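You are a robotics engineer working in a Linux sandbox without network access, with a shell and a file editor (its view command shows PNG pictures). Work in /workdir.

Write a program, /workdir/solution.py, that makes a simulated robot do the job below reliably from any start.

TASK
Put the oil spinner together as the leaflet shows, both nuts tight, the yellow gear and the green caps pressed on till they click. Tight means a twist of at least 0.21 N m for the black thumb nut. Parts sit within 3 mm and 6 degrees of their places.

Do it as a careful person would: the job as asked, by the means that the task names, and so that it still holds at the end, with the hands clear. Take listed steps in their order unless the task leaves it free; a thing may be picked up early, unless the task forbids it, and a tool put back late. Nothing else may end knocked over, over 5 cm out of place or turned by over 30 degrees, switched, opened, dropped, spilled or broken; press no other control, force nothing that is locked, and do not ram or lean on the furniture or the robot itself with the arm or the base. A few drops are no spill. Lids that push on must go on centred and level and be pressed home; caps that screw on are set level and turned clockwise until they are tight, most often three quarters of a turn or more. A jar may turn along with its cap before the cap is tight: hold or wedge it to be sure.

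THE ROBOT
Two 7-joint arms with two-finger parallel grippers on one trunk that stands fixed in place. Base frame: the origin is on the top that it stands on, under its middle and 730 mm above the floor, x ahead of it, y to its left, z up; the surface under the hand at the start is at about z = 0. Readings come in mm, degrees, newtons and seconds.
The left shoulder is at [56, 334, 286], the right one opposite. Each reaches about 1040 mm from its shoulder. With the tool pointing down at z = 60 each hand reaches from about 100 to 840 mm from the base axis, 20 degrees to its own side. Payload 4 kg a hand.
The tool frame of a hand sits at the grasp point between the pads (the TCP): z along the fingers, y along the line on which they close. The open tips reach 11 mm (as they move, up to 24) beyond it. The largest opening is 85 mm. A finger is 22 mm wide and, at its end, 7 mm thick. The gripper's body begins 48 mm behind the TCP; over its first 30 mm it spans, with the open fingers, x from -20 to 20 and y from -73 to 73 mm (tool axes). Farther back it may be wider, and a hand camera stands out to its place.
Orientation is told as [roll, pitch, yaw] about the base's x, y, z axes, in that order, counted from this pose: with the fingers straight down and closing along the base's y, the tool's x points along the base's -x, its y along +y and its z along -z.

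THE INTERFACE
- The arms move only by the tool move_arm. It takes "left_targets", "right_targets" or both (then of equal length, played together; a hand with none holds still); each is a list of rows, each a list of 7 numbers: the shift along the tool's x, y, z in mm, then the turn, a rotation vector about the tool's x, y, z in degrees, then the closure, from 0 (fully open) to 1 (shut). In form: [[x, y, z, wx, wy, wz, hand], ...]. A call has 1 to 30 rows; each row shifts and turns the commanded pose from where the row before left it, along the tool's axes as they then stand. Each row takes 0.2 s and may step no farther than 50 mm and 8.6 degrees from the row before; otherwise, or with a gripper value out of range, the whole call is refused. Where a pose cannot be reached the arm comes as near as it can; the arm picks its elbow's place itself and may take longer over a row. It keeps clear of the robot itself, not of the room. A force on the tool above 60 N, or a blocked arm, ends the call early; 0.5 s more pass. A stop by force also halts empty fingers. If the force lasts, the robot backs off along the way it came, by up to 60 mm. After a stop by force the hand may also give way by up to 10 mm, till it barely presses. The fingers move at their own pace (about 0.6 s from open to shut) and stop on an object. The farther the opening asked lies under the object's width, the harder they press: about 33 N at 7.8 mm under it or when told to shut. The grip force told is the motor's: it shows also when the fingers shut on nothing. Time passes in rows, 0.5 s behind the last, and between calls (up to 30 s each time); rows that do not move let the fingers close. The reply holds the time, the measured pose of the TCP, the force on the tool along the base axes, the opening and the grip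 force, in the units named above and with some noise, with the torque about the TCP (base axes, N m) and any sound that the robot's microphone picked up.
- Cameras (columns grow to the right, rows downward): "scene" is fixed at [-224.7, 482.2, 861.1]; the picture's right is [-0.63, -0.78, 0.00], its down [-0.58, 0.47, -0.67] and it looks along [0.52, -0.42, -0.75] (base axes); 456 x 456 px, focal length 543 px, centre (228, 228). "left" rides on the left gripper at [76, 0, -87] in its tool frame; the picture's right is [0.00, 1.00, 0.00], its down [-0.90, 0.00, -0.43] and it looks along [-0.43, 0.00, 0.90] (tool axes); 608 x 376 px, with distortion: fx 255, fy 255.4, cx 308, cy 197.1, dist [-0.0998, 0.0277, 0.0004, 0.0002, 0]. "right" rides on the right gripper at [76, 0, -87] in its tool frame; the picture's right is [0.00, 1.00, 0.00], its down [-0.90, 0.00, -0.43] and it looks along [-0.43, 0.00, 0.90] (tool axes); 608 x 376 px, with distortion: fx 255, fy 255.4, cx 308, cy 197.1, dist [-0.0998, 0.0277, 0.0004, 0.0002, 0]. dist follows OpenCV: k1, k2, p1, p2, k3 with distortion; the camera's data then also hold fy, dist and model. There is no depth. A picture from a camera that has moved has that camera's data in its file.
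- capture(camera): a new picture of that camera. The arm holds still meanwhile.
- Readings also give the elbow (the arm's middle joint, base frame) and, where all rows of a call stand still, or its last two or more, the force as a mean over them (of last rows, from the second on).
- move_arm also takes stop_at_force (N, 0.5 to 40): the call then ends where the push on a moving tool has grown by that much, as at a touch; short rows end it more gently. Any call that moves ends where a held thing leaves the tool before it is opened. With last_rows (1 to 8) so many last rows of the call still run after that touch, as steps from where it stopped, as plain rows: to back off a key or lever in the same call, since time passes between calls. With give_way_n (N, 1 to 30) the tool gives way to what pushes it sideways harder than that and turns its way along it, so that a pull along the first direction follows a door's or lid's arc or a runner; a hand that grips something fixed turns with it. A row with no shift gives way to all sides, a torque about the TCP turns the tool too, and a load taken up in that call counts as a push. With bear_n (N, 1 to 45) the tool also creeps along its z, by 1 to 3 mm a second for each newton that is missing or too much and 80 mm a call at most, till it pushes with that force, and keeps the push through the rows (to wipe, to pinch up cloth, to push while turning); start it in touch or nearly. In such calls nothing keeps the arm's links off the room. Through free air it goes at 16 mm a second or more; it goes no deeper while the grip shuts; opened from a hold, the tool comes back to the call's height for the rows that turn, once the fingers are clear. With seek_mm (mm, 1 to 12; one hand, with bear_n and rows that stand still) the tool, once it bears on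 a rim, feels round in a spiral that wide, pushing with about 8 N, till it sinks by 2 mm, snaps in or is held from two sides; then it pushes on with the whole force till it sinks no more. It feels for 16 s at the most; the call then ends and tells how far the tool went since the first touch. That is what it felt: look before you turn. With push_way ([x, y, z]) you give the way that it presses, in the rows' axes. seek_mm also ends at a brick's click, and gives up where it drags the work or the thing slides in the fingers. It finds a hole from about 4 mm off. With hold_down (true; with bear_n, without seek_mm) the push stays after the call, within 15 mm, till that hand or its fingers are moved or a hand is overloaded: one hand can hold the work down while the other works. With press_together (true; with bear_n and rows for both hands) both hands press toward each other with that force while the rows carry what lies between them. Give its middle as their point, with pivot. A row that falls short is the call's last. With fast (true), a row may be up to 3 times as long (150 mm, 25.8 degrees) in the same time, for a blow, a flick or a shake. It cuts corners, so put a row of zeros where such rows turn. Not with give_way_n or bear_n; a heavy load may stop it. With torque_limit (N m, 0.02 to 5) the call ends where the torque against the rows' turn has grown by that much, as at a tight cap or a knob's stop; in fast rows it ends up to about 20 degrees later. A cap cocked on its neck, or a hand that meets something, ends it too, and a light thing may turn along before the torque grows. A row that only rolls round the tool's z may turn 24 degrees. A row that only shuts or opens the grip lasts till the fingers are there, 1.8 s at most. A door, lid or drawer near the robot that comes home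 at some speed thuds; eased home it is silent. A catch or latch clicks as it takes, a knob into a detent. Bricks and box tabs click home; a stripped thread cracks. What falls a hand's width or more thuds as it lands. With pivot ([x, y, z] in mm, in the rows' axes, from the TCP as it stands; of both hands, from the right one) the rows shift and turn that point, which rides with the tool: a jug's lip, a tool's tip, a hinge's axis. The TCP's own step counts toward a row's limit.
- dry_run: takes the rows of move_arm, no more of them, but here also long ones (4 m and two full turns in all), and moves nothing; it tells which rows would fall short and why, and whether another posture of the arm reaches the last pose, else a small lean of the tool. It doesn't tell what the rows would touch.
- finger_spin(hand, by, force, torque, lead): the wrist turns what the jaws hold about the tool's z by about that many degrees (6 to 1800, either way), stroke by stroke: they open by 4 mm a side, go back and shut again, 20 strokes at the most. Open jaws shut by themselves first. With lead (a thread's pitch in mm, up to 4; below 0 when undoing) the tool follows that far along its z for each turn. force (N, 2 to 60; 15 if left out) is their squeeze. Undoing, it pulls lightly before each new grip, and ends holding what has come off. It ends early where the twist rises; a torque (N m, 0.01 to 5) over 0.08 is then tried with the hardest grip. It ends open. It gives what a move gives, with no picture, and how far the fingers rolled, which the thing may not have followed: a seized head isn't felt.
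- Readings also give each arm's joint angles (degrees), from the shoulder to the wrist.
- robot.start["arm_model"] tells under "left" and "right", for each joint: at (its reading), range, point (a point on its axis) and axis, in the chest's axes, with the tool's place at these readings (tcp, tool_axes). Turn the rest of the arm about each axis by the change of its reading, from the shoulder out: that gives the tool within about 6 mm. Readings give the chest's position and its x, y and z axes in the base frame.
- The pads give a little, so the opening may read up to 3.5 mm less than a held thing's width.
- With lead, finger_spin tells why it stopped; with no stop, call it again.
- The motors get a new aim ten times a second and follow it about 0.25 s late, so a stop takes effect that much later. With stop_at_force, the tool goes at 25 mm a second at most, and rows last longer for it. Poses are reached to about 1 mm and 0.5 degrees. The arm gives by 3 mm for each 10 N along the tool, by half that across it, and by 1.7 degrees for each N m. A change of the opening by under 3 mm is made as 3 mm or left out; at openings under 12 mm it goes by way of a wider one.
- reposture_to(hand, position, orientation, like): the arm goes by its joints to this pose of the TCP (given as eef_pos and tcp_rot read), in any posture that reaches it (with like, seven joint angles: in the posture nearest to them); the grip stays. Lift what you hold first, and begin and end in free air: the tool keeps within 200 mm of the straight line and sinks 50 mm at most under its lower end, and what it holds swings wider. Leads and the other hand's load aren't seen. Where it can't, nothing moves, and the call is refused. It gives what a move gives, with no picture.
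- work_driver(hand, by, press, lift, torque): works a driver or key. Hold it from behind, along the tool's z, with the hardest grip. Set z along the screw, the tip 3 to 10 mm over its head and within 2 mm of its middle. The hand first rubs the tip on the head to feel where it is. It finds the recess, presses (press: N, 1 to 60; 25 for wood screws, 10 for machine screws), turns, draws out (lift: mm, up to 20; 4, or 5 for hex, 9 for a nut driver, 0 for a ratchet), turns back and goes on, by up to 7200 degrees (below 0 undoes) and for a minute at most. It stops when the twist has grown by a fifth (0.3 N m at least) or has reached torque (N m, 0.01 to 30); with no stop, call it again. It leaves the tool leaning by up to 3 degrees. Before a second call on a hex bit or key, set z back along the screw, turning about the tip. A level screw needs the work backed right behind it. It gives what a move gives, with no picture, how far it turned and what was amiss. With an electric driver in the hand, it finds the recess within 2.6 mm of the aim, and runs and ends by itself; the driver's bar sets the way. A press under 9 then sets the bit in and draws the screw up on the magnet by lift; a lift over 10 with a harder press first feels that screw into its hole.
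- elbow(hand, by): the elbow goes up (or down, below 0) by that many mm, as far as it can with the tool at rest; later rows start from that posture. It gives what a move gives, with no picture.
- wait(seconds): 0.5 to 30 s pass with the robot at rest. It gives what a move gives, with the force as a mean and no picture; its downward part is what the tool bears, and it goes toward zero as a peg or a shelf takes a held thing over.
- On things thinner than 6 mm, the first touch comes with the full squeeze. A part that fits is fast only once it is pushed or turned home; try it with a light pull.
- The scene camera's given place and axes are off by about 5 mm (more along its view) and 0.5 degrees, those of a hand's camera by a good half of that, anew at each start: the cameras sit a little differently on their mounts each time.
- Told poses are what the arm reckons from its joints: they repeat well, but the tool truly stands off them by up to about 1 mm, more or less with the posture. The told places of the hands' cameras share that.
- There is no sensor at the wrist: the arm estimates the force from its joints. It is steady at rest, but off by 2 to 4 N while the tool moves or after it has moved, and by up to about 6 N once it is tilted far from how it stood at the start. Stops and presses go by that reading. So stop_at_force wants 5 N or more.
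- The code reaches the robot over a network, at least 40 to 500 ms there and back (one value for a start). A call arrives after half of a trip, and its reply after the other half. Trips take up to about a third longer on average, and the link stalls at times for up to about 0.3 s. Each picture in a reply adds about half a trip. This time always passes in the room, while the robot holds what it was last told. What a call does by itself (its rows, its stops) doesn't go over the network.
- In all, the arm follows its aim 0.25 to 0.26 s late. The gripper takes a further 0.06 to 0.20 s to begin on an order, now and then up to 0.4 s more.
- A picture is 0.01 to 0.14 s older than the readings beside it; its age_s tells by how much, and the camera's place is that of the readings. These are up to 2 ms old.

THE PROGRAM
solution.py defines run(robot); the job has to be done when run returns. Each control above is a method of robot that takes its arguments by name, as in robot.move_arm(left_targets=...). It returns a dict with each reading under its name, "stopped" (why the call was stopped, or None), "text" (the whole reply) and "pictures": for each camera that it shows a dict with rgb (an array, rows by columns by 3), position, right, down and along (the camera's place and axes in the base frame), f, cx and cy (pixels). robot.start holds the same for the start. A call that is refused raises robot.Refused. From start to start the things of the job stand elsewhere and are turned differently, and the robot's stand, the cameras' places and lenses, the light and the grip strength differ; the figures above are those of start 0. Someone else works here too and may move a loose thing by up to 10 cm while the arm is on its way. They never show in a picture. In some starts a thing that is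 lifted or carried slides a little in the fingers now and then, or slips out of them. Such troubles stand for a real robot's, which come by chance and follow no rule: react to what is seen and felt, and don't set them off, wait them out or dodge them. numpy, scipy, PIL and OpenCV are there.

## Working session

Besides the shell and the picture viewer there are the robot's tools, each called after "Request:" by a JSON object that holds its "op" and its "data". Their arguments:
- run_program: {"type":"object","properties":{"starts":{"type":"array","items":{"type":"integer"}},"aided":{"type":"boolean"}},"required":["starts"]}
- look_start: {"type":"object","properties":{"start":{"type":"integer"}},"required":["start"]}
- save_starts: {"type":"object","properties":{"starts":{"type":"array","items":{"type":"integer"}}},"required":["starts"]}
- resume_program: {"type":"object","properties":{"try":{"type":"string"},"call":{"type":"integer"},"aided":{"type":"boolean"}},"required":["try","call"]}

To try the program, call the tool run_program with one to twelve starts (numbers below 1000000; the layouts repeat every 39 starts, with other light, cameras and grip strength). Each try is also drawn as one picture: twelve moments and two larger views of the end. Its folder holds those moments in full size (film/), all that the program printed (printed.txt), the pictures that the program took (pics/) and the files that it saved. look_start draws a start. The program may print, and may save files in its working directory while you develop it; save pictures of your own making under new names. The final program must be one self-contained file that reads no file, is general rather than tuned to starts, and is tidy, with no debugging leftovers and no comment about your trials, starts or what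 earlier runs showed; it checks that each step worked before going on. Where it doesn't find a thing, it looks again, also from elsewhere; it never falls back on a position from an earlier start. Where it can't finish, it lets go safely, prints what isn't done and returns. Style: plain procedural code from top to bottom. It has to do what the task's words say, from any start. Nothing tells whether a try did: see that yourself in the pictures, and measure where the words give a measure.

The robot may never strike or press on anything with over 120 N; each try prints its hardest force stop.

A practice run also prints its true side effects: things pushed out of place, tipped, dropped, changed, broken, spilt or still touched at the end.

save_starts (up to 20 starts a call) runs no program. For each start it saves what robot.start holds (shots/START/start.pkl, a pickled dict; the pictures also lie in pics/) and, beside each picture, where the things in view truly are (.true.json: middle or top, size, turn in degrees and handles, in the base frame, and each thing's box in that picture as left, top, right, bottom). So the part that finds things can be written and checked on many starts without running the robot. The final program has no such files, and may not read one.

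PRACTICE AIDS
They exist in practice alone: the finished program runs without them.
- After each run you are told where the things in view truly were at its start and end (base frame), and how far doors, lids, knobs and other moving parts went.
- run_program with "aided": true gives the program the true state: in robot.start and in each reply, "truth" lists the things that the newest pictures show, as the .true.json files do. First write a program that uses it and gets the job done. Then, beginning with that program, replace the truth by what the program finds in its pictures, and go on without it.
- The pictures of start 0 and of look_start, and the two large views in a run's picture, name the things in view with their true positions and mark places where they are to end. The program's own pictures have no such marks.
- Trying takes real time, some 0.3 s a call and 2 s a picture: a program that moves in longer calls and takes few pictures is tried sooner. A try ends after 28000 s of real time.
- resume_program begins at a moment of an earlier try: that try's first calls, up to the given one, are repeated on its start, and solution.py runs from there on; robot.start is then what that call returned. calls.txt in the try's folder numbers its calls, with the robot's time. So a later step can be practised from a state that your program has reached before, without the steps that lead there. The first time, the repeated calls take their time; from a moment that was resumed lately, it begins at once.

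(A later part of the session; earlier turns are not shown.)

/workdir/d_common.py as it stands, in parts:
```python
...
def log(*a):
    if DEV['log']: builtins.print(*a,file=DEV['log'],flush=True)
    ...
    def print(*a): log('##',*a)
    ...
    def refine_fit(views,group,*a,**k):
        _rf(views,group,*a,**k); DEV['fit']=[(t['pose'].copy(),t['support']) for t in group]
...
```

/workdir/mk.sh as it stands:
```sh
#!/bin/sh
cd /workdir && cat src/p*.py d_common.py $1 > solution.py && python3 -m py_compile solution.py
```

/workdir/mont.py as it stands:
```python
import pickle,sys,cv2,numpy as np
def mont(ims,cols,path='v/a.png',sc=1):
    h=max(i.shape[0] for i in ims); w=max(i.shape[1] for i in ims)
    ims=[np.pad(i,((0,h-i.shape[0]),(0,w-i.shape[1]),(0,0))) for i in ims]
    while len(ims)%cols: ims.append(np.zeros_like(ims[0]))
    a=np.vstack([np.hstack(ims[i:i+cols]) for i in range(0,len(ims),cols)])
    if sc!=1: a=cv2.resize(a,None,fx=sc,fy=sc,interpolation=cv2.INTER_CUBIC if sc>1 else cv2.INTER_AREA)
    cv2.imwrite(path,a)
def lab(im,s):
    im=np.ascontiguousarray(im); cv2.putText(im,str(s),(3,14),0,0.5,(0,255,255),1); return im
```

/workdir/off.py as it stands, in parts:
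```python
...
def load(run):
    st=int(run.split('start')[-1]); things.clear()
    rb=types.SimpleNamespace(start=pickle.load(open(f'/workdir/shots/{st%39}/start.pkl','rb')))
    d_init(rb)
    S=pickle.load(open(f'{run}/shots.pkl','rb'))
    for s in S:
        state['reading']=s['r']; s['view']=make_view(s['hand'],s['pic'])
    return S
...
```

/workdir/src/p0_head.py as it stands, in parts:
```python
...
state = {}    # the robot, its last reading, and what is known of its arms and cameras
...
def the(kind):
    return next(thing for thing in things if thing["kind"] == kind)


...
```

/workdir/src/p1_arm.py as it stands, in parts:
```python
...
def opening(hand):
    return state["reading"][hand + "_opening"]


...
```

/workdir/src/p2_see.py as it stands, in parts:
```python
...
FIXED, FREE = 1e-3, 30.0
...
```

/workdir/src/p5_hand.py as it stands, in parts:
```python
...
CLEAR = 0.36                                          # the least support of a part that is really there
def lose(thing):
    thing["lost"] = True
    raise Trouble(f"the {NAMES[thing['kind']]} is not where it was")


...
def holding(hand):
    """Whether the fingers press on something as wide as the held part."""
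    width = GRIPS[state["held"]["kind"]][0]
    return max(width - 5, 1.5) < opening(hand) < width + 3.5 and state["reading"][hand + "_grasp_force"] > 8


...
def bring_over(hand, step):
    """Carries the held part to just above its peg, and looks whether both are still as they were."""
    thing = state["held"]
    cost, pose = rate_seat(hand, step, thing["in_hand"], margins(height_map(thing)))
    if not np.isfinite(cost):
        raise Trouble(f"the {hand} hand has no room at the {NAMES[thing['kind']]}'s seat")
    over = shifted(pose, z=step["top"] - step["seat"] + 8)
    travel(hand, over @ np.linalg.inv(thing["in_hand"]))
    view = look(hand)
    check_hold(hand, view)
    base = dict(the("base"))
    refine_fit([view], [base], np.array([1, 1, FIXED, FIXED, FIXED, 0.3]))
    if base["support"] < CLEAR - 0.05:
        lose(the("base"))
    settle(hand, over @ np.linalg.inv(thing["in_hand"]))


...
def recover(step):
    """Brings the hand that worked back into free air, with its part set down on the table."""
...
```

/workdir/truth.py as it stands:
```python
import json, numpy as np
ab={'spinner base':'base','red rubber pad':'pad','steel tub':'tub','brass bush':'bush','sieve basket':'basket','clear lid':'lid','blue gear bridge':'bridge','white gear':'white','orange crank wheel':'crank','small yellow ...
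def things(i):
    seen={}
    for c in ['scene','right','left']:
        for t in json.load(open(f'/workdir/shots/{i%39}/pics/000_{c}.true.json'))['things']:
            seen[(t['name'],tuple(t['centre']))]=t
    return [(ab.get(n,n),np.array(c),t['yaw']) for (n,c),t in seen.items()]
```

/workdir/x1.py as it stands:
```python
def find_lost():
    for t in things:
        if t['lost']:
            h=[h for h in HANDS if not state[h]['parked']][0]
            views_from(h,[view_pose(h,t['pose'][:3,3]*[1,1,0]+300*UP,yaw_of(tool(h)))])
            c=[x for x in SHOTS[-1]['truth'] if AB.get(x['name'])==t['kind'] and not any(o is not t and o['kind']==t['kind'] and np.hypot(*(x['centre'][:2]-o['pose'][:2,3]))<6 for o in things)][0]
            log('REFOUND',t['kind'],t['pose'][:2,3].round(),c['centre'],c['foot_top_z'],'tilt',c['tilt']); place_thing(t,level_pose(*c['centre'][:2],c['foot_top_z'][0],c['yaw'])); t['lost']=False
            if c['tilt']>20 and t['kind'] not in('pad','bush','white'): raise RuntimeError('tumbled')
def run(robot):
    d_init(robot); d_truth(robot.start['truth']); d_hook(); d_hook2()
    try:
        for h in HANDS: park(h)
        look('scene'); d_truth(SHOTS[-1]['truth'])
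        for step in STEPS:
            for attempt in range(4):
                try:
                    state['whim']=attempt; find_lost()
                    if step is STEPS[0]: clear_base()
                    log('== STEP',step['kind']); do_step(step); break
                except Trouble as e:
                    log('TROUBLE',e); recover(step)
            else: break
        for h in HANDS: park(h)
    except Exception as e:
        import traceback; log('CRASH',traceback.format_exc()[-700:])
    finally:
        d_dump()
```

Request:
{"op": "run_program", "data": {"starts": [0,1,2,4], "aided": true}}

```text
start 0: the program ran to its end; ended at 252 s after 173 calls; force stops 0; side effects: none; picture: runs/017_start0/film.png
truly, at the start (base frame, mm): spinner base middle [312.0, 24.0, 77.0], turned -89.0 degrees; red rubber pad middle [222.0, -201.0, 5.0], turned 47.0 degrees; steel tub middle [297.0, 314.0, 37.0], turned 72.0 degrees; brass bush middle [200.0, -94.0, 5.0], turned -28.0 degrees; sieve basket middle [486.0, 345.0, 50.0], turned 106.0 degrees; clear lid middle [431.0, -299.0, 13.0], turned 8.0 degrees; blue gear bridge middle [409.0, 18.0, 19.0], turned -90.0 degrees; white gear middle [140.0, 57.0, 6.0], turned -161.0 degrees; orange crank wheel middle [200.0, -327.0, 23.0], turned 20.0 degrees; small yellow gear middle [492.0, 63.0, 12.0], turned -114.0 degrees; black thumb nut middle [153.0, 178.0, 8.0], turned -109.0 degrees; black thumb nut middle [452.0, 196.0, 8.0], turned -67.0 degrees; green axle cap middle [218.0, 117.0, 9.0], turned -2.0 degrees; green axle cap middle [498.0, -91.0, 9.0], turned 94.0 degrees; leaflet middle [634.0, 10.0, 133.0], turned -90.0 degrees
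truly, at the end (base frame, mm): spinner base middle [312.0, 24.0, 77.0], turned -89.0 degrees; red rubber pad middle [445.0, -13.0, 5.0], turned 165.0 degrees; steel tub middle [297.0, 314.0, 37.0], turned 72.0 degrees; brass bush middle [200.0, -94.0, 5.0], turned -28.0 degrees; sieve basket middle [486.0, 345.0, 50.0], turned 106.0 degrees; clear lid middle [431.0, -299.0, 13.0], turned 8.0 degrees; blue gear bridge middle [132.0, -135.0, 19.0], turned -89.0 degrees; white gear middle [140.0, 57.0, 6.0], turned -161.0 degrees; orange crank wheel middle [200.0, -327.0, 23.0], turned 20.0 degrees; small yellow gear middle [492.0, 63.0, 12.0], turned -114.0 degrees; black thumb nut middle [153.0, 178.0, 8.0], turned -109.0 degrees; black thumb nut middle [452.0, 196.0, 8.0], turned -67.0 degrees; green axle cap middle [218.0, 117.0, 9.0], turned -2.0 degrees; green axle cap middle [498.0, -91.0, 9.0], turned 94.0 degrees

start 1: the program ran to its end; ended at 149 s after 88 calls; force stops 0; side effects: none; picture: runs/017_start1/film.png
truly, at the start (base frame, mm): spinner base middle [286.0, 187.0, 77.0], turned -86.0 degrees; red rubber pad middle [324.0, -53.0, 5.0], turned -48.0 degrees; steel tub middle [203.0, 516.0, 37.0], turned -113.0 degrees; brass bush middle [355.0, -146.0, 5.0], turned 141.0 degrees; sieve basket middle [554.0, 513.0, 50.0], turned 103.0 degrees; clear lid middle [509.0, -97.0, 13.0], turned 172.0 degrees; blue gear bridge middle [405.0, 322.0, 19.0], turned -86.0 degrees; white gear middle [167.0, 63.0, 6.0], turned 115.0 degrees; orange crank wheel middle [218.0, -27.0, 23.0], turned -76.0 degrees; small yellow gear middle [460.0, 20.0, 12.0], turned -84.0 degrees; black thumb nut middle [467.0, 382.0, 8.0],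 turned 82.0 degrees; black thumb nut middle [487.0, 200.0, 8.0], turned -128.0 degrees; green axle cap middle [487.0, 305.0, 9.0], turned 143.0 degrees; green axle cap middle [427.0, 129.0, 9.0], turned 117.0 degrees; leaflet middle [634.0, 210.0, 133.0], turned -90.0 degrees; pink fried cracker middle [346.0, -280.0, 38.0], turned -90.0 degrees
truly, at the end (base frame, mm): spinner base middle [286.0, 187.0, 77.0], turned -86.0 degrees; red rubber pad middle [229.0, 211.0, 19.0], turned 99.0 degrees; steel tub middle [203.0, 516.0, 37.0], turned -113.0 degrees; sieve basket middle [554.0, 513.0, 50.0], turned 103.0 degrees; clear lid middle [509.0, -97.0, 13.0], turned 172.0 degrees; blue gear bridge middle [405.0, 322.0, 19.0], turned -86.0 degrees; white gear middle [167.0, 63.0, 6.0], turned 115.0 degrees; orange crank wheel middle [218.0, -27.0, 23.0], turned -76.0 degrees; small yellow gear middle [460.0, 20.0, 12.0], turned -84.0 degrees; black thumb nut middle [467.0, 382.0, 8.0], turned 82.0 degrees; black thumb nut middle [487.0, 200.0, 8.0], turned -128.0 degrees; green axle cap middle [487.0, 305.0, 9.0], turned 143.0 degrees; green axle cap middle [427.0, 129.0, 9.0], turned 117.0 degrees; leaflet middle [634.0, 210.0, 133.0], turned -90.0 degrees

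start 2: the program ran to its end; ended at 388 s after 226 calls; force stops 0; side effects: none; picture: runs/017_start2/film.png
truly, at the start (base frame, mm): spinner base middle [301.0, 66.0, 77.0], turned -89.0 degrees; red rubber pad middle [109.0, -168.0, 5.0], turned 165.0 degrees; steel tub middle [205.0, 358.0, 37.0], turned -14.0 degrees; brass bush middle [186.0, -111.0, 5.0], turned 51.0 degrees; sieve basket middle [381.0, 413.0, 50.0], turned 13.0 degrees; clear lid middle [480.0, -211.0, 13.0], turned 0.0 degrees; blue gear bridge middle [405.0, 92.0, 19.0], turned -88.0 degrees; white gear middle [193.0, -256.0, 6.0], turned 176.0 degrees; orange crank wheel middle [152.0, -15.0, 23.0], turned 39.0 degrees; small yellow gear middle [337.0, -186.0, 12.0], turned -133.0 degrees; black thumb nut middle [414.0, 306.0, 8.0], turned 107.0 degrees; black thumb nut middle [412.0, -88.0, 8.0], turned 41.0 degrees; green axle cap middle [197.0, 182.0, 9.0], turned 39.0 degrees; green axle cap middle [175.0, 65.0, 9.0], turned -2.0 degrees; leaflet middle [634.0, 110.0, 133.0], turned -90.0 degrees; pink fried cracker middle [346.0, -380.0, 38.0], turned -90.0 degrees
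truly, at the end (base frame, mm): spinner base middle [301.0, 66.0, 77.0], turned -89.0 degrees; red rubber pad middle [325.0, 276.0, 5.0], turned 15.0 degrees; steel tub middle [177.0, 449.0, 37.0], turned -3.0 degrees; brass bush middle [186.0, -111.0, 5.0], turned 51.0 degrees; sieve basket middle [381.0, 413.0, 50.0], turned 13.0 degrees; clear lid middle [480.0, -211.0, 13.0], turned 0.0 degrees; blue gear bridge middle [469.0, 84.0, 19.0], turned -90.0 degrees; white gear middle [193.0, -256.0, 6.0], turned 176.0 degrees; orange crank wheel middle [152.0, -15.0, 23.0], turned 39.0 degrees; small yellow gear middle [337.0, -186.0, 12.0], turned -133.0 degrees; black thumb nut middle [414.0, 306.0, 8.0], turned 107.0 degrees; black thumb nut middle [412.0, -88.0, 8.0], turned 41.0 degrees; green axle cap middle [197.0, 182.0, 9.0], turned 39.0 degrees; green axle cap middle [175.0, 65.0, 9.0], turned -2.0 degrees

start 4: the program ran to its end; ended at 371 s after 214 calls; force stops 0; side effects: none; picture: runs/017_start4/film.png
truly, at the start (base frame, mm): spinner base middle [302.0, 134.0, 77.0], turned -88.0 degrees; red rubber pad middle [279.0, -194.0, 5.0], turned -101.0 degrees; steel tub middle [186.0, 478.0, 37.0], turned 61.0 degrees; brass bush middle [323.0, -261.0, 5.0], turned -6.0 degrees; sieve basket middle [433.0, 475.0, 50.0], turned -39.0 degrees; clear lid middle [445.0, -160.0, 13.0], turned -90.0 degrees; blue gear bridge middle [405.0, 111.0, 19.0], turned -90.0 degrees; white gear middle [192.0, 210.0, 6.0], turned 122.0 degrees; orange crank wheel middle [251.0, -75.0, 23.0], turned 77.0 degrees; small yellow gear middle [459.0, 136.0, 12.0], turned -40.0 degrees; black thumb nut middle [491.0, 315.0, 8.0], turned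 -37.0 degrees; black thumb nut middle [206.0, 304.0, 8.0], turned -53.0 degrees; green axle cap middle [399.0, 299.0, 9.0], turned 140.0 degrees; green axle cap middle [485.0, 39.0, 9.0], turned -31.0 degrees; leaflet middle [634.0, 110.0, 133.0], turned -90.0 degrees
truly, at the end (base frame, mm): spinner base middle [302.0, 134.0, 77.0], turned -88.0 degrees; red rubber pad middle [444.0, 228.0, 5.0], turned 92.0 degrees; steel tub middle [186.0, 478.0, 37.0], turned 61.0 degrees; brass bush middle [323.0, -261.0, 5.0], turned -6.0 degrees; sieve basket middle [433.0, 475.0, 50.0], turned -39.0 degrees; clear lid middle [445.0, -160.0, 13.0], turned -90.0 degrees; blue gear bridge middle [155.0, -59.0, 19.0], turned -90.0 degrees; white gear middle [192.0, 210.0, 6.0], turned 122.0 degrees; orange crank wheel middle [251.0, -75.0, 23.0], turned 77.0 degrees; small yellow gear middle [459.0, 136.0, 12.0], turned -40.0 degrees; black thumb nut middle [491.0, 315.0, 8.0], turned -37.0 degrees; black thumb nut middle [206.0, 304.0, 8.0], turned -53.0 degrees; green axle cap middle [399.0, 299.0, 9.0], turned 140.0 degrees; green axle cap middle [485.0, 39.0, 9.0], turned -31.0 degrees
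```

```bash
cd /workdir; for r in runs/017*; do echo $r; grep -e TROUBLE -e REFOUND -e HOME -e CRASH -e heard -e Error $r/log.txt | cut -c1-200; done
```

```text
runs/017_start0
TROUBLE the red pad is not where it was
REFOUND pad [ 224. -201.] [223.0, -201.0, 5.0] [0.0, 10.0] tilt 0
TROUBLE the red pad is not where it was
REFOUND pad [ 223. -200.] [223.0, -201.0, 5.0] [0.0, 10.0] tilt 0
TROUBLE the base is not where it was
REFOUND base [313.  25.] [312.0, 24.0, 77.0] [0.0, 154.0] tilt 0
TROUBLE the base is not where it was
runs/017_start1
TROUBLE the base is not where it was
REFOUND base [286. 187.] [286.0, 187.0, 77.0] [0.0, 154.0] tilt 0
TROUBLE the base is not where it was
CRASH ^^^^^^^^^^^^^^^^^^^^^^^^^^^^^^^^^^^^^^^^^^^^^^^^^^^^^^^^^^^^^^^^
runs/017_start2
TROUBLE the base is not where it was
REFOUND base [302.  66.] [301.0, 66.0, 77.0] [0.0, 154.0] tilt 0
TROUBLE the base is not where it was
REFOUND base [302.  66.] [301.0, 66.0, 77.0] [0.0, 154.0] tilt 0
TROUBLE the base is not where it was
REFOUND base [301.  66.] [301.0, 66.0, 77.0] [0.0, 154.0] tilt 0
TROUBLE the base is not where it was
runs/017_start4
TROUBLE the base is not where it was
REFOUND base [302. 134.] [302.0, 134.0, 77.0] [0.0, 154.0] tilt 0
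TROUBLE the base is not where it was
REFOUND base [302. 134.] [302.0, 134.0, 77.0] [0.0, 154.0] tilt 0
TROUBLE the base is not where it was
REFOUND base [302. 134.] [302.0, 134.0, 77.0] [0.0, 154.0] tilt 0
TROUBLE the base is not where it was
```

```bash
cd /workdir && awk '/STEP pad/{f=1} f' runs/017_start0/log.txt | head -16 | cut -c1-220; echo; tail -32 runs/017_start1/log.txt | cut -c1-220; grep -h -A1 true-believed runs/017_start[24]/log.txt | grep -v '^--' | paste - - | cut -c1-150
```

```text
== STEP pad
   INSPECT left [([312.8, 24.8], -88.47, 0.58)]
65 t103 lower/take l [222.9, -200.7, 25.0] F [-0.1, 0.2, 2.0] op 70.0 0.1  
70 t108 set_fingers/take l [223.8, -199.9, 22.1] F [-0.3, 0.0, 0.8] op 50.8 14.6  
71 t109 set_fingers/let_go l [223.0, -200.5, 21.9] F [0.0, -0.2, 0.2] op 68.3 0.0 z=-0.2 
TROUBLE the red pad is not where it was
REFOUND pad [ 224. -201.] [223.0, -201.0, 5.0] [0.0, 10.0] tilt 0
== STEP pad
   INSPECT left [([312.6, 24.9], -88.46, 0.59)]
95 t142 lower/take l [223.7, -200.2, 23.7] F [-0.9, 0.0, 1.8] op 70.3 0.0  
100 t147 set_fingers/take l [223.7, -200.8, 22.1] F [-0.2, 1.1, 1.1] op 50.8 14.9  
101 t148 set_fingers/let_go l [223.7, -200.7, 22.1] F [-0.2, 1.2, 0.7] op 68.3 0.1 z=0.0 
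TROUBLE the red pad is not where it was
REFOUND pad [ 223. -200.] [223.0, -201.0, 5.0] [0.0, 10.0] tilt 0
== STEP pad
   INSPECT left [([312.8, 24.9], -88.48, 0.59)]

   INSPECT right [([286.3, 187.0], -86.0, 0.66)]
44 t80 lower/take r [323.8, -53.0, 24.4] F [0.3, 0.1, -1.7] op 69.8 0.1  
49 t86 set_fingers/take r [324.3, -53.5, 22.3] F [0.1, 0.4, -0.5] op 51.8 18.5  
     true-believed pad [ 0.3 -0.1  0.5] tilt 0
     seen-believed [-0.5  0.1  1. ] [ 0.   0.4 -0. ] 0.52
     true-believed pad [-0.1 -1.   0.3] tilt 0
     seen-believed [-0.9 -0.1  1. ] [0.  0.1 0. ] 0.59
TROUBLE the base is not where it was
57 t105 lower/set_down r [156.6, 155.9, 22.3] F [-0.8, -1.9, 1.2] op 51.8 18.3 z=0.0 ['stopped in row 17 (right hand): FORCE']
58 t107 set_fingers/let_go r [156.6, 156.1, 22.3] F [-0.7, -1.3, 0.5] op 68.4 0.1 z=0.0 
REFOUND base [286. 187.] [286.0, 187.0, 77.0] [0.0, 154.0] tilt 0
== STEP pad
   INSPECT right [([286.1, 187.1], -86.0, 0.66)]
78 t136 lower/take r [155.9, 155.4, 24.7] F [0.1, -0.6, -0.5] op 70.6 0.1  
83 t142 set_fingers/take r [156.1, 156.5, 21.6] F [1.7, -0.2, -0.7] op 51.8 20.7  
     true-believed pad [-0.6 -1.2  0.3] tilt 0
     seen-believed [-0.8 -0.   0.7] [-0.  -0.1  0. ] 0.5
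     true-believed pad [-0.3 -0.7 -0.3] tilt 0
     seen-believed [-1.5 -0.1  0.6] [ 0.   0.2 -0. ] 0.56
TROUBLE the base is not where it was
88 t148 follow/travel r [252.3, 205.4, 106.0] F [1.1, -0.4, -0.6] op 47.2 0.1 z=84.4 ['stopped in row 6 (right hand): the held thing left the tool; the commanded pose is now the measured one']
CRASH ^^^^^^^^^^^^^^^^^^^^^^^^^^^^^^^^^^^^^^^^^^^^^^^^^^^^^^^^^^^^^^^^
  File "solution.py", line 1015, in set_down
    travel(hand, shifted(pose @ np.linalg.inv(thing["in_hand"]), z=25))
    ~~~~~~^^^^^^^^^^^^^^^^^^^^^^^^^^^^^^^^^^^^^^^^^^^^^^^^^^^^^^^^^^^^^
  File "solution.py", line 511, in travel
    follow(hand, route, 30.0 if state["held"] else 45.0)
    ~~~~~~^^^^^^^^^^^^^^^^^^^^^^^^^^^^^^^^^^^^^^^^^^^^^^
  File "solution.py", line 433, in follow
    raise Trouble(f"the {hand} hand did not arrive ({reply['stopped'] or 'out of reach'})")
<run_path>.Trouble: the right hand did not arrive (stopped in row 6 (right hand): the held thing left the tool; the commanded pose is now the measured one)

     true-believed bridge [0.5 0.3 0.2] tilt 0	     seen-believed [0.5 0.2 0.2] [ 0.  -0.6  0.1] 0.7
     true-believed pad [-0.5  0.9  0. ] tilt 0	     seen-believed [-1.  -0.   1.5] [-0.   0.6 -0. ] 0.62
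     true-believed pad [-0.8  1.1  0.2] tilt 1	     seen-believed [-1.2  0.2  1.3] [ 0.   0.8 -0. ] 0.63
     true-believed pad [-0.7  1.  -0.5] tilt 0	     seen-believed [-1.1  0.   0.8] [0.  0.5 0. ] 0.63
     true-believed pad [-1.1  1.3  0.3] tilt 0	     seen-believed [-1.1  0.   1.1] [-0.   0.7  0. ] 0.68
     true-believed pad [-0.3  1.  -0.4] tilt 0	     seen-believed [-1.2  0.1  0.9] [-0.  -0.6 -0. ] 0.72
     true-believed pad [ 0.8 -0.4 -0.2] tilt 0	     seen-believed [-0.5 -0.5  1.2] [-0.   0.5  0. ] 0.64
     true-believed pad [0.5 0.3 0.2] tilt 0	     seen-believed [-1.  -0.   1.3] [-0.  -0.5 -0. ] 0.73
     true-believed pad [ 0.5 -0.7  0.5] tilt 1	     seen-believed [-0.7 -0.5  0.9] [-0.   0.7  0. ] 0.71
     true-believed bridge [-0.1 -0.  -0. ] tilt 0	     seen-believed [-0.  -0.2  0.3] [-0.  -0.3  0. ] 0.69
     true-believed pad [ 0.7 -0.8  0.1] tilt 0	     seen-believed [-0.6 -0.1  1.4] [-0.   0.2  0. ] 0.5
     true-believed pad [ 1.3 -0.2 -0. ] tilt 1	     seen-believed [-0.5  0.   1.2] [-0.  -0.2 -0. ] 0.5
     true-believed pad [ 0.8 -0.5 -0.5] tilt 0	     seen-believed [-0.   0.1  0.8] [ 0.   0.1 -0. ] 0.44
     true-believed pad [-0.   0.3  0.4] tilt 0	     seen-believed [-1.  -0.1  1.5] [-0.   0.7  0. ] 0.57
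     true-believed pad [0.3 0.4 0.3] tilt 0	     seen-believed [-0.8  0.1  0.4] [ 0.   0.6 -0. ] 0.42
     true-believed pad [-0.2  0.1  0. ] tilt 1	     seen-believed [-0.9 -0.1  0.9] [ 0.   0.4 -0. ] 0.51
     true-believed pad [ 0.5 -0.7  0.9] tilt 1	     seen-believed [-0.2  0.   1.4] [ 0.  -0.1 -0. ] 0.42
     true-believed pad [ 0.6 -0.3  0.9] tilt 1	     seen-believed [-0.7 -0.1  1.6] [ 0.   0.1 -0. ] 0.57
```

```bash
cd /workdir && python3 - <<'E'
p=open('src/p5_hand.py').read()
p=p.replace('''    base = dict(the("base"))
    refine_fit([view], [base], np.array([1, 1, FIXED, FIXED, FIXED, 0.3]))
    if base["support"] < CLEAR - 0.05:
        lose(the("base"))
''','''    base, before = the("base"), the("base")["pose"]
    refine_fit([view], [base], np.array([1, 1, FIXED, FIXED, FIXED, 0.3]))
    base["pose"] = before
    if base["support"] < CLEAR - 0.05:
        lose(base)
''')
p=p.replace('''    return max(width - 5, 1.5) < opening(hand) < width + 3.5 and state["reading"][hand + "_grasp_force"] > 8''','''    return max(width - 7.5, 1.5) < opening(hand) < width + 3.5 and state["reading"][hand + "_grasp_force"] > 6''')
open('src/p5_hand.py','w').write(p)
p=open('x1.py').read()
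p=p.replace('''            for attempt in range(4):
                try:
                    state['whim']=attempt; find_lost()''','''            for attempt in range(5):
                try:
                    state['whim']=attempt
                    if attempt: recover(step)
                    find_lost()''').replace("log('TROUBLE',e); recover(step)","log('TROUBLE',e)")
open('x1.py','w').write(p)
E
./mk.sh x1.py
```

```text
(no output)
```

Request:
{"op": "run_program", "data": {"starts": [0,1,2,4], "aided": true}}

```text
start 0: the program ran to its end; ended at 1258 s after 591 calls; force stops 0; side effects: none; picture: runs/018_start0/film.png
truly, at the start (base frame, mm): spinner base middle [312.0, 24.0, 77.0], turned -89.0 degrees; red rubber pad middle [222.0, -201.0, 5.0], turned 47.0 degrees; steel tub middle [297.0, 314.0, 37.0], turned 72.0 degrees; brass bush middle [200.0, -94.0, 5.0], turned -28.0 degrees; sieve basket middle [486.0, 345.0, 50.0], turned 106.0 degrees; clear lid middle [431.0, -299.0, 13.0], turned 8.0 degrees; blue gear bridge middle [409.0, 18.0, 19.0], turned -90.0 degrees; white gear middle [140.0, 57.0, 6.0], turned -161.0 degrees; orange crank wheel middle [200.0, -327.0, 23.0], turned 20.0 degrees; small yellow gear middle [492.0, 63.0, 12.0], turned -114.0 degrees; black thumb nut middle [153.0, 178.0, 8.0], turned -109.0 degrees; black thumb nut middle [452.0, 196.0, 8.0], turned -67.0 degrees; green axle cap middle [218.0, 117.0, 9.0], turned -2.0 degrees; green axle cap middle [498.0, -91.0, 9.0], turned 94.0 degrees; leaflet middle [634.0, 10.0, 133.0], turned -90.0 degrees
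truly, at the end (base frame, mm): spinner base middle [312.0, 24.0, 77.0], turned -89.0 degrees; steel tub middle [312.0, 53.0, 61.0], turned -17.0 degrees; sieve basket middle [311.0, 53.0, 100.0], turned 62.0 degrees; clear lid middle [313.0, 53.0, 105.0], turned 63.0 degrees; blue gear bridge middle [313.0, 24.0, 141.0], turned -89.0 degrees; white gear middle [312.0, 23.0, 140.0], turned -149.0 degrees; orange crank wheel middle [314.0, -27.0, 157.0], turned -89.0 degrees; small yellow gear middle [311.0, 53.0, 147.0], turned -178.0 degrees; black thumb nut middle [309.0, 145.0, 142.0], turned -168.0 degrees; black thumb nut middle [315.0, -97.0, 142.0], turned -99.0 degrees; green axle cap middle [313.0, 23.0, 156.0], turned -84.0 degrees; green axle cap middle [313.0, -27.0, 156.0], turned 22.0 degrees

start 1: the program ran to its end; ended at 1016 s after 382 calls; force stops 0; side effects: none; picture: runs/018_start1/film.png
truly, at the start (base frame, mm): spinner base middle [286.0, 187.0, 77.0], turned -86.0 degrees; red rubber pad middle [324.0, -53.0, 5.0], turned -48.0 degrees; steel tub middle [203.0, 516.0, 37.0], turned -113.0 degrees; brass bush middle [355.0, -146.0, 5.0], turned 141.0 degrees; sieve basket middle [554.0, 513.0, 50.0], turned 103.0 degrees; clear lid middle [509.0, -97.0, 13.0], turned 172.0 degrees; blue gear bridge middle [405.0, 322.0, 19.0], turned -86.0 degrees; white gear middle [167.0, 63.0, 6.0], turned 115.0 degrees; orange crank wheel middle [218.0, -27.0, 23.0], turned -76.0 degrees; small yellow gear middle [460.0, 20.0, 12.0], turned -84.0 degrees; black thumb nut middle [467.0, 382.0, 8.0], turned 82.0 degrees; black thumb nut middle [487.0, 200.0, 8.0], turned -128.0 degrees; green axle cap middle [487.0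, 305.0, 9.0], turned 143.0 degrees; green axle cap middle [427.0, 129.0, 9.0], turned 117.0 degrees; leaflet middle [634.0, 210.0, 133.0], turned -90.0 degrees; pink fried cracker middle [346.0, -280.0, 38.0], turned -90.0 degrees
truly, at the end (base frame, mm): spinner base middle [286.0, 187.0, 77.0], turned -86.0 degrees; steel tub middle [283.0, 217.0, 61.0], turned -163.0 degrees; sieve basket middle [284.0, 216.0, 100.0], turned 18.0 degrees; clear lid middle [284.0, 216.0, 105.0], turned -176.0 degrees; blue gear bridge middle [286.0, 186.0, 141.0], turned -86.0 degrees; white gear middle [167.0, 63.0, 6.0], turned 115.0 degrees; orange crank wheel middle [218.0, -27.0, 23.0], turned -76.0 degrees; small yellow gear middle [460.0, 20.0, 12.0], turned -84.0 degrees; black thumb nut middle [277.0, 308.0, 142.0], turned 22.0 degrees; black thumb nut middle [294.0, 66.0, 142.0], turned -20.0 degrees; green axle cap middle [487.0, 305.0, 9.0], turned 143.0 degrees; green axle cap middle [427.0, 129.0, 9.0], turned 117.0 degrees; leaflet middle [634.0, 210.0, 133.0], turned -90.0 degrees; cooling stand middle [290.0, -280.0, 17.0], turned -90.0 degrees

start 2: the program ran to its end; ended at 1404 s after 660 calls; force stops 0; side effects: none; picture: runs/018_start2/film.png
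truly, at the start (base frame, mm): spinner base middle [301.0, 66.0, 77.0], turned -89.0 degrees; red rubber pad middle [109.0, -168.0, 5.0], turned 165.0 degrees; steel tub middle [205.0, 358.0, 37.0], turned -14.0 degrees; brass bush middle [186.0, -111.0, 5.0], turned 51.0 degrees; sieve basket middle [381.0, 413.0, 50.0], turned 13.0 degrees; clear lid middle [480.0, -211.0, 13.0], turned 0.0 degrees; blue gear bridge middle [405.0, 92.0, 19.0], turned -88.0 degrees; white gear middle [193.0, -256.0, 6.0], turned 176.0 degrees; orange crank wheel middle [152.0, -15.0, 23.0], turned 39.0 degrees; small yellow gear middle [337.0, -186.0, 12.0], turned -133.0 degrees; black thumb nut middle [414.0, 306.0, 8.0], turned 107.0 degrees; black thumb nut middle [412.0, -88.0, 8.0], turned 41.0 degrees; green axle cap middle [197.0, 182.0, 9.0], turned 39.0 degrees; green axle cap middle [175.0, 65.0, 9.0], turned -2.0 degrees; leaflet middle [634.0, 110.0, 133.0], turned -90.0 degrees; pink fried cracker middle [346.0, -380.0, 38.0], turned -90.0 degrees
truly, at the end (base frame, mm): spinner base middle [301.0, 66.0, 77.0], turned -89.0 degrees; steel tub middle [301.0, 94.0, 61.0], turned -33.0 degrees; sieve basket middle [301.0, 95.0, 100.0], turned -44.0 degrees; clear lid middle [301.0, 94.0, 105.0], turned 2.0 degrees; blue gear bridge middle [302.0, 65.0, 141.0], turned -89.0 degrees; white gear middle [302.0, 65.0, 140.0], turned 166.0 degrees; orange crank wheel middle [302.0, 14.0, 157.0], turned -90.0 degrees; small yellow gear middle [301.0, 95.0, 147.0], turned -164.0 degrees; black thumb nut middle [299.0, 187.0, 142.0], turned 44.0 degrees; black thumb nut middle [303.0, -55.0, 142.0], turned 5.0 degrees; green axle cap middle [302.0, 64.0, 156.0], turned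 -32.0 degrees; green axle cap middle [302.0, 14.0, 156.0], turned -104.0 degrees

start 4: the program ran to its end; ended at 1354 s after 597 calls; force stops 0; side effects: none; picture: runs/018_start4/film.png
truly, at the start (base frame, mm): spinner base middle [302.0, 134.0, 77.0], turned -88.0 degrees; red rubber pad middle [279.0, -194.0, 5.0], turned -101.0 degrees; steel tub middle [186.0, 478.0, 37.0], turned 61.0 degrees; brass bush middle [323.0, -261.0, 5.0], turned -6.0 degrees; sieve basket middle [433.0, 475.0, 50.0], turned -39.0 degrees; clear lid middle [445.0, -160.0, 13.0], turned -90.0 degrees; blue gear bridge middle [405.0, 111.0, 19.0], turned -90.0 degrees; white gear middle [192.0, 210.0, 6.0], turned 122.0 degrees; orange crank wheel middle [251.0, -75.0, 23.0], turned 77.0 degrees; small yellow gear middle [459.0, 136.0, 12.0], turned -40.0 degrees; black thumb nut middle [491.0, 315.0, 8.0], turned -37.0 degrees; black thumb nut middle [206.0, 304.0, 8.0], turned -53.0 degrees; green axle cap middle [399.0, 299.0, 9.0], turned 140.0 degrees; green axle cap middle [485.0, 39.0, 9.0], turned -31.0 degrees; leaflet middle [634.0, 110.0, 133.0], turned -90.0 degrees
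truly, at the end (base frame, mm): spinner base middle [302.0, 134.0, 77.0], turned -88.0 degrees; steel tub middle [301.0, 163.0, 61.0], turned -101.0 degrees; sieve basket middle [302.0, 163.0, 100.0], turned -88.0 degrees; clear lid middle [301.0, 163.0, 105.0], turned -73.0 degrees; blue gear bridge middle [302.0, 133.0, 141.0], turned -88.0 degrees; white gear middle [302.0, 133.0, 140.0], turned 47.0 degrees; orange crank wheel middle [304.0, 83.0, 157.0], turned -88.0 degrees; small yellow gear middle [302.0, 163.0, 147.0], turned 2.0 degrees; black thumb nut middle [299.0, 255.0, 142.0], turned 70.0 degrees; black thumb nut middle [306.0, 13.0, 142.0], turned -116.0 degrees; green axle cap middle [302.0, 132.0, 156.0], turned 85.0 degrees; green axle cap middle [304.0, 82.0, 156.0], turned 62.0 degrees
```

```bash
cd /workdir; for r in runs/018*; do echo $r; grep -e TROUBLE -e REFOUND -e HOME -e CRASH -e heard -e Error $r/log.txt | cut -c1-200; done
```

```text
runs/018_start0
   HOME pad True 0.66 [-0.3  0.6 -1.2] [(14.0, 0)]
   HOME tub True 0.66 [-0.2 -0.8 -0.3] [(24.0, 0)]
   HOME bush True 0.67 [ 0.4 -0.6  0.7] [(40.0, 0)]
   HOME basket True 0.72 [-0.6  0.2 -0.8] [(50.0, 0)]
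   HOME lid True 0.76 [ 1.1 -0.6  0.2] [(92.0, 0)]
   HOME bridge True 0.64 [ 0.2 -0.8  0.2] [(122.0, 0)]
   HOME nut True 0.58 [0.2 0.  0.2] [(134.0, 0), (0.0, 0)]
   HOME nut True 0.63 [-0.1 -0.8  1. ] [(134.0, 0), (134.0, 0)]
417 t997 lower/press_on r [311.6, 52.9, 159.9] F [-1.6, -3.8, 23.1] op 22.4 26.9 z=131.9 ['heard: snap']
   HOME yellow True 0.61 [-0.8 -0.1  1. ] [(135.0, 0)]
   HOME white True 0.57 [-0.6 -0.1 -0. ] [(134.0, 0)]
   HOME crank True 0.67 [0.7 0.1 0.1] [(134.0, 0)]
547 t1192 lower/press_on r [312.4, 23.2, 171.3] F [-4.7, -3.9, 23.0] op 15.5 24.2 z=142.5 ['heard: snap']
   HOME cap True 0.79 [ 0.1 -0.   0.4] [(147.0, 0), (0.0, 0)]
578 t1236 lower/press_on r [312.7, -27.8, 171.6] F [-3.8, -3.2, 23.5] op 15.5 26.7 z=142.1 ['heard: snap']
   HOME cap True 0.71 [ 0.1 -0.2 -0.1] [(147.0, 0), (147.0, 0)]
runs/018_start1
   HOME pad True 0.71 [ 0.5  0.5 -0.3] [(14.0, 0)]
   HOME tub True 0.81 [-0.2  0.8  0.3] [(24.0, 0)]
   HOME bush True 0.78 [ 0.3 -1.   0.2] [(40.0, 0)]
TROUBLE the left hand did not arrive (stopped in row 3 (left hand): the held thing left the tool; the commanded pose is now the measured one)
REFOUND basket [556. 513.] [555.0, 513.0, 50.0] [0.0, 100.0] tilt 0
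   HOME basket True 0.87 [ 0. -0. -1.] [(50.0, 0)]
   HOME lid True 0.81 [ 0.1  0.2 -0.1] [(92.0, 0)]
   HOME bridge True 0.68 [ 0.6 -0.9  0.2] [(122.0, 0)]
   HOME nut True 0.58 [0.2 0.  0.4] [(134.0, 0), (0.0, 0)]
TROUBLE the left hand has no way to [316. 119. 215.]
TROUBLE the left hand has no way to [316. 119. 215.]
TROUBLE the left hand has no way to [316. 119. 215.]
TROUBLE the left hand has no way to [316. 119. 215.]
TROUBLE the left hand has no way to [316. 113. 215.]
CRASH Traceback (most recent call last):
runs/018_start2
   HOME pad True 0.69 [ 0.6  0.3 -1.3] [(14.0, 0)]
   HOME tub True 0.76 [ 0.9 -0.5  0.4] [(24.0, 0)]
   HOME bush True 0.7 [ 0. -1. -0.] [(40.0, 0)]
   HOME basket True 0.76 [-0.2  0.4 -1.5] [(50.0, 0)]
TROUBLE the left hand did not arrive (stopped in row 3 (left hand): the held thing left the tool; the commanded pose is now the measured one)
REFOUND lid [ 481. -212.] [480.0, -211.0, 13.0] [0.0, 26.0] tilt 0
   HOME lid True 0.8 [ 0.1 -0.6 -0.2] [(92.0, 0)]
   HOME bridge True 0.71 [ 0.4 -0.6 -0. ] [(122.0, 0)]
TROUBLE the thumb nut is not where it was
REFOUND nut [414. 306.] [353.0, 312.0, 8.0] [0.0, 16.0] tilt 0
   HOME nut True 0.62 [-0.7  0.6 -1. ] [(134.0, 0), (0.0, 0)]
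   HOME nut True 0.61 [-1.2 -1.5  0.2] [(134.0, 0), (134.0, 0)]
447 t1072 follow/travel l [393.7, -105.7, 153.5] F [1.6, 0.2, -0.7] op 11.2 0.0 z=125.7 ['heard: thud', 'stopped in row 9 (left hand): the held thing left the tool; the commanded pose is now the measu
TROUBLE the left hand did not arrive (stopped in row 9 (left hand): the held thing left the tool; the commanded pose is now the measured one)
REFOUND yellow [ 394. -106.] [399.0, -129.0, 12.0] [0.0, 23.0] tilt 0
487 t1133 lower/press_on l [302.7, 93.7, 158.5] F [-2.6, 1.2, 25.8] op 21.6 16.2 z=130.7 ['heard: snap']
   HOME yellow True 0.54 [-0.4  0.6  0.4] [(135.0, 0)]
   HOME white True 0.58 [ 0.2  0.3 -0.9] [(134.0, 0)]
   HOME crank True 0.7 [0.1 0.1 0. ] [(134.0, 0)]
608 t1324 lower/press_on r [301.6, 64.6, 173.0] F [-3.9, -5.5, 17.0] op 15.2 17.2 z=144.0 ['heard: snap']
   HOME cap True 0.8 [0.  0.2 0.2] [(147.0, 0), (0.0, 0)]
645 t1378 lower/press_on r [302.2, 15.0, 170.1] F [-1.6, -2.4, 18.1] op 16.1 17.3 z=140.8 ['heard: snap']
   HOME cap True 0.76 [0.  0.1 0.4] [(147.0, 0), (147.0, 0)]
runs/018_start4
TROUBLE the red pad is not where it was
REFOUND pad [ 279. -194.] [228.0, -222.0, 5.0] [0.0, 10.0] tilt 0
   HOME pad True 0.69 [-0.3 -1.1 -0.7] [(14.0, 0)]
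   HOME tub True 0.65 [-0.3 -0.4 -0.4] [(24.0, 0)]
   HOME bush True 0.66 [ 0.7 -0.2  0.7] [(40.0, 0)]
   HOME basket True 0.76 [-0.1  0.1 -0.7] [(50.0, 0)]
   HOME lid True 0.75 [ 0.2 -0.1  0.1] [(92.0, 0)]
   HOME bridge True 0.62 [ 0.4 -1.   0.1] [(122.0, 0)]
   HOME nut True 0.5 [ 0.4 -0.1 -0.2] [(134.0, 0), (0.0, 0)]
   HOME nut True 0.59 [ 0.3 -0.8  0.9] [(134.0, 0), (134.0, 0)]
429 t1082 lower/press_on r [301.6, 162.8, 163.0] F [-4.3, -7.3, 25.2] op 21.6 43.6 z=134.7 ['heard: snap']
   HOME yellow True 0.61 [0.2 0.2 0.9] [(135.0, 0)]
   HOME white True 0.57 [-0.2  0.2 -0.1] [(134.0, 0)]
   HOME crank True 0.67 [-0.6  0.3  0.2] [(134.0, 0)]
552 t1278 lower/press_on l [302.8, 130.6, 171.8] F [-6.4, 2.6, 29.6] op 15.5 34.8 z=143.2 ['heard: snap']
   HOME cap True 0.59 [ 0.2  0.2 -0.3] [(147.0, 0), (0.0, 0)]
584 t1330 lower/press_on l [303.9, 82.1, 172.2] F [-4.1, 3.1, 25.1] op 16.0 33.3 z=142.7 ['heard: snap']
   HOME cap True 0.57 [ 0.  -0.5 -0.5] [(147.0, 0), (147.0, 0)]
```

```bash
cd /workdir && cat > ana.py <<'E'
import sys,re,glob,numpy as np
for f in sorted(glob.glob(f'runs/{sys.argv[1]}*/log.txt')):
    L=open(f).read().split('\n'); print(f)
    for i,l in enumerate(L):
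        if 'true-believed' in l:
            v=np.array(re.search(r'\[(.*?)\]',l).group(1).split(),float); tilt=int(l.split()[-1])
            if abs(v).max()>1.9 or tilt>2: print('  ',l.strip(),'|',L[i+1].strip())
        if 'since the first touch' in l: print('  ',L[i-1][:140]); print('  ',l[:230])
E
python3 ana.py 018; grep -h -e screw_on runs/018_start2/log.txt | cut -c1-230; grep -h seen-bel runs/018*/log.txt | awk '{print $NF}' | sort -n | head -8 | xargs
```

```text
runs/018_start0/log.txt
   true-believed tub [1.3 2.  1.9] tilt 1 | seen-believed [-0.  -0.1  0.7] [-0.1 -0.4 -0. ] 0.53
   true-believed basket [-2.2  0.4  0.3] tilt 0 | seen-believed [-0.3  0.   0.8] [0.  0.2 0. ] 0.71
   244 t375 lower/slide_on r [311.1, 53.2, 132.0] F [0.5, 0.1, 2.9] op 32.0 26.2 z=95.8 ['stopped in row 5 (right hand): FORCE']
   245 t392 slide_on/do_step r [313.7, 49.8, 127.9] F [-0.8, 2.9, 6.9] op 32.0 26.6 z=91.7 ['the right tool went since the first touch: [2.2, -3.7, -4.1]']
runs/018_start1/log.txt
   true-believed tub [-2.9 -1.2  1.8] tilt 1 | seen-believed [-0.  -0.2  0.5] [-0.1  0.   0. ] 0.6
   true-believed tub [-2.7 -0.9  1.5] tilt 1 | seen-believed [ 0.2 -0.1  0.9] [-0. -0.  0.] 0.56
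   true-believed basket [-1.6 -0.7  6.7] tilt 0 | seen-believed [-0.7  0.   0.2] [ 0.  1. -0.] 0.53
   230 t392 lower/slide_on l [284.8, 215.0, 151.2] F [-0.8, -0.6, 0.8] op 7.6 32.5 z=55.9 ['stopped in row 5 (left hand): FORCE']
   231 t409 slide_on/do_step l [284.3, 216.0, 150.0] F [-1.4, -2.0, 8.5] op 7.6 32.4 z=54.7 ['the left tool went since the first touch: [-0.1, 0.6, -1.3]']
   232 t411 lower/slide_on l [284.6, 215.9, 149.6] F [-0.1, -0.2, -0.9] op 7.6 32.5 z=54.3 ['stopped in row 5 (left hand): FORCE']
   233 t428 slide_on/do_step l [284.3, 216.9, 148.0] F [-1.5, -2.8, 8.0] op 7.6 33.0 z=52.7 ['the left tool went since the first touch: [0.1, 0.5, -1.3]']
   375 t824 lower/slide_on l [295.6, 65.7, 181.1] F [0.3, 0.0, 1.2] op 29.9 27.1 z=153.3 ['stopped in row 5 (left hand): FORCE']
   376 t829 slide_on/screw_on l [293.6, 67.6, 168.9] F [0.8, 0.0, -0.2] op 29.9 26.4 z=141.1 ['the left tool went since the first touch: [-2.1, 1.9, -11.8]', 'stopped in row 2 (left hand): it sank and bears again, or is held from two
runs/018_start2/log.txt
   true-believed tub [2.6 1.5 3.1] tilt 1 | seen-believed [1.7 0.1 3.2] [-0.1 -0.3 -0. ] 0.62
   true-believed tub [0.4 2.2 5.9] tilt 1 | seen-believed [-1.3  0.3  2.5] [ 0.2 -1.2  0. ] 0.39
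   true-believed basket [-2.7  0.1 -0.1] tilt 0 | seen-believed [-0.5  0.1  1.5] [ 0.   0.5 -0. ] 0.85
   true-believed basket [-2.5  0.4  0. ] tilt 0 | seen-believed [-0.3  0.1  1. ] [ 0.   0.2 -0. ] 0.72
   485 t1124 lower/slide_on l [303.3, 93.5, 177.3] F [0.8, -1.1, -1.8] op 21.6 17.0 z=149.5 ['stopped in row 5 (left hand): FORCE']
   486 t1129 slide_on/press_on l [301.0, 95.5, 163.4] F [0.9, 0.1, -0.2] op 21.6 16.5 z=135.6 ['the left tool went since the first touch: [-3.0, 2.4, -13.9]', 'stopped in row 2 (left hand): it sank and bears again, or is held from tw
runs/018_start4/log.txt
   true-believed tub [-2.3  1.8  2.7] tilt 1 | seen-believed [-2.   0.2  1.2] [ 0.1 -1.2  0. ] 0.42
   true-believed tub [-1.1  1.3  3.1] tilt 1 | seen-believed [-1.1  0.2  0.9] [ 0.1 -1.4  0. ] 0.5
   true-believed nut [-0.2  0.1  2.1] tilt 1 | seen-believed [0.1 0.3 0.4] [ 0.   0.6 -0. ] 0.68
   505 t1196 lower/slide_on r [303.4, 83.6, 180.1] F [-0.6, 0.4, 2.7] op 62.4 35.3 z=160.0 ['stopped in row 5 (right hand): FORCE']
   506 t1200 slide_on/do_step r [304.0, 81.5, 154.0] F [-0.8, -0.1, 2.0] op 62.4 35.6 z=133.9 ['the right tool went since the first touch: [0.4, -2.1, -26.0]', 'stopped in row 2 (right hand): it sank and bears again, or is held from 
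379 t669 screw_on/do_step l [299.7, 186.8, 166.7] F [1.8, 0.0, -1.5] op 45.1 0.1 z=138.2 ['fingers rolled: 850.0', 'strokes: 6']
380 t733 screw_on/do_step l [299.5, 186.8, 163.1] F [0.1, -0.6, -0.5] op 45.1 0.0 z=134.6 ['fingers rolled: 810.0', 'strokes: 6']
381 t797 screw_on/do_step l [299.9, 187.3, 161.4] F [2.2, -0.7, -1.7] op 45.1 0.1 z=132.9 ['fingers rolled: 553.0', 'strokes: 6', 'stopped: the twist at the wrist rose to the torque asked for']
417 t909 screw_on/do_step l [303.4, -55.1, 165.3] F [2.3, -0.7, -0.4] op 45.1 0.0 z=136.8 ['fingers rolled: 930.0', 'strokes: 6']
418 t969 screw_on/do_step l [303.7, -54.9, 163.0] F [1.7, 0.5, -0.9] op 44.9 0.0 z=134.5 ['fingers rolled: 720.0', 'strokes: 5']
419 t1032 screw_on/do_step l [303.3, -55.6, 160.8] F [-0.5, 2.5, -1.8] op 45.1 0.0 z=132.3 ['fingers rolled: 552.0', 'strokes: 6', 'stopped: the twist at the wrist rose to the torque asked for']
0.39 0.42 0.46 0.48 0.5 0.5 0.51 0.52
```

```bash
cd /workdir && cat > t1.py <<'E'
exec(open('off.py').read())
print(pickle.load(open('shots/0/start.pkl','rb'))['arm_model']['left']['range'])
for run in ['008_start0','008_start12','009_start6','009_start17']:
    S=load('runs/'+run); print(run,[(s['hand'][0],np.round(s['r'][s['hand']+'_eef_pos']).astype(int).tolist(),round(s['r'][s['hand']+'_tcp_rot'][2])) for s in S if s['tag']=='survey'])
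S=load('runs/009_start17')
mont([lab(s['pic']['rgb'][...,::-1],s['hand']) for s in S if s['tag'] in('survey',)],3,sc=0.8)
E
python3 t1.py
```

```text
[[-175.0, 175.0], [-126.0, 126.0], [-175.0, 175.0], [2.0, 145.0], [-175.0, 175.0], [-117.0, 117.0], [-175.0, 175.0]]
008_start0 [('l', [378, 245, 300], 75), ('l', [293, 97, 299], 45), ('l', [146, 11, 300], 15), ('r', [224, -44, 300], -30), ('r', [345, -167, 300], -60), ('r', [391, -329, 300], -90), ('r', [346, -495, 300], -120), ('r', [225, -615, 301], -150), ('r', [60, -660, 300], 180)]
008_start12 [('l', [147, 649, 299], 165), ('l', [294, 563, 299], 135), ('l', [378, 416, 300], 105), ('l', [379, 245, 300], 75), ('l', [294, 97, 300], 45), ('l', [146, 11, 302], 15), ('r', [226, -43, 301], -30), ('r', [346, -166, 299], -60), ('r', [390, -329, 301], -90), ('r', [345, -495, 300], -120), ('r', [225, -616, 300], -150), ('r', [61, -661, 301], -180)]
009_start6 [('l', [292, 97, 300], 45), ('l', [145, 12, 300], 15), ('r', [225, -43, 300], -30), ('r', [346, -165, 299], -60), ('r', [390, -330, 300], -90), ('r', [345, -495, 300], -120), ('r', [224, -615, 300], -150), ('r', [61, -661, 301], -180)]
009_start17 [('l', [379, 245, 300], 75), ('l', [293, 96, 301], 45), ('l', [146, 12, 300], 15), ('r', [224, -45, 300], -30), ('r', [346, -165, 300], -60), ('r', [390, -330, 300], -90), ('r', [345, -495, 300], -120), ('r', [225, -616, 300], -150), ('r', [61, -659, 300], -180)]
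```

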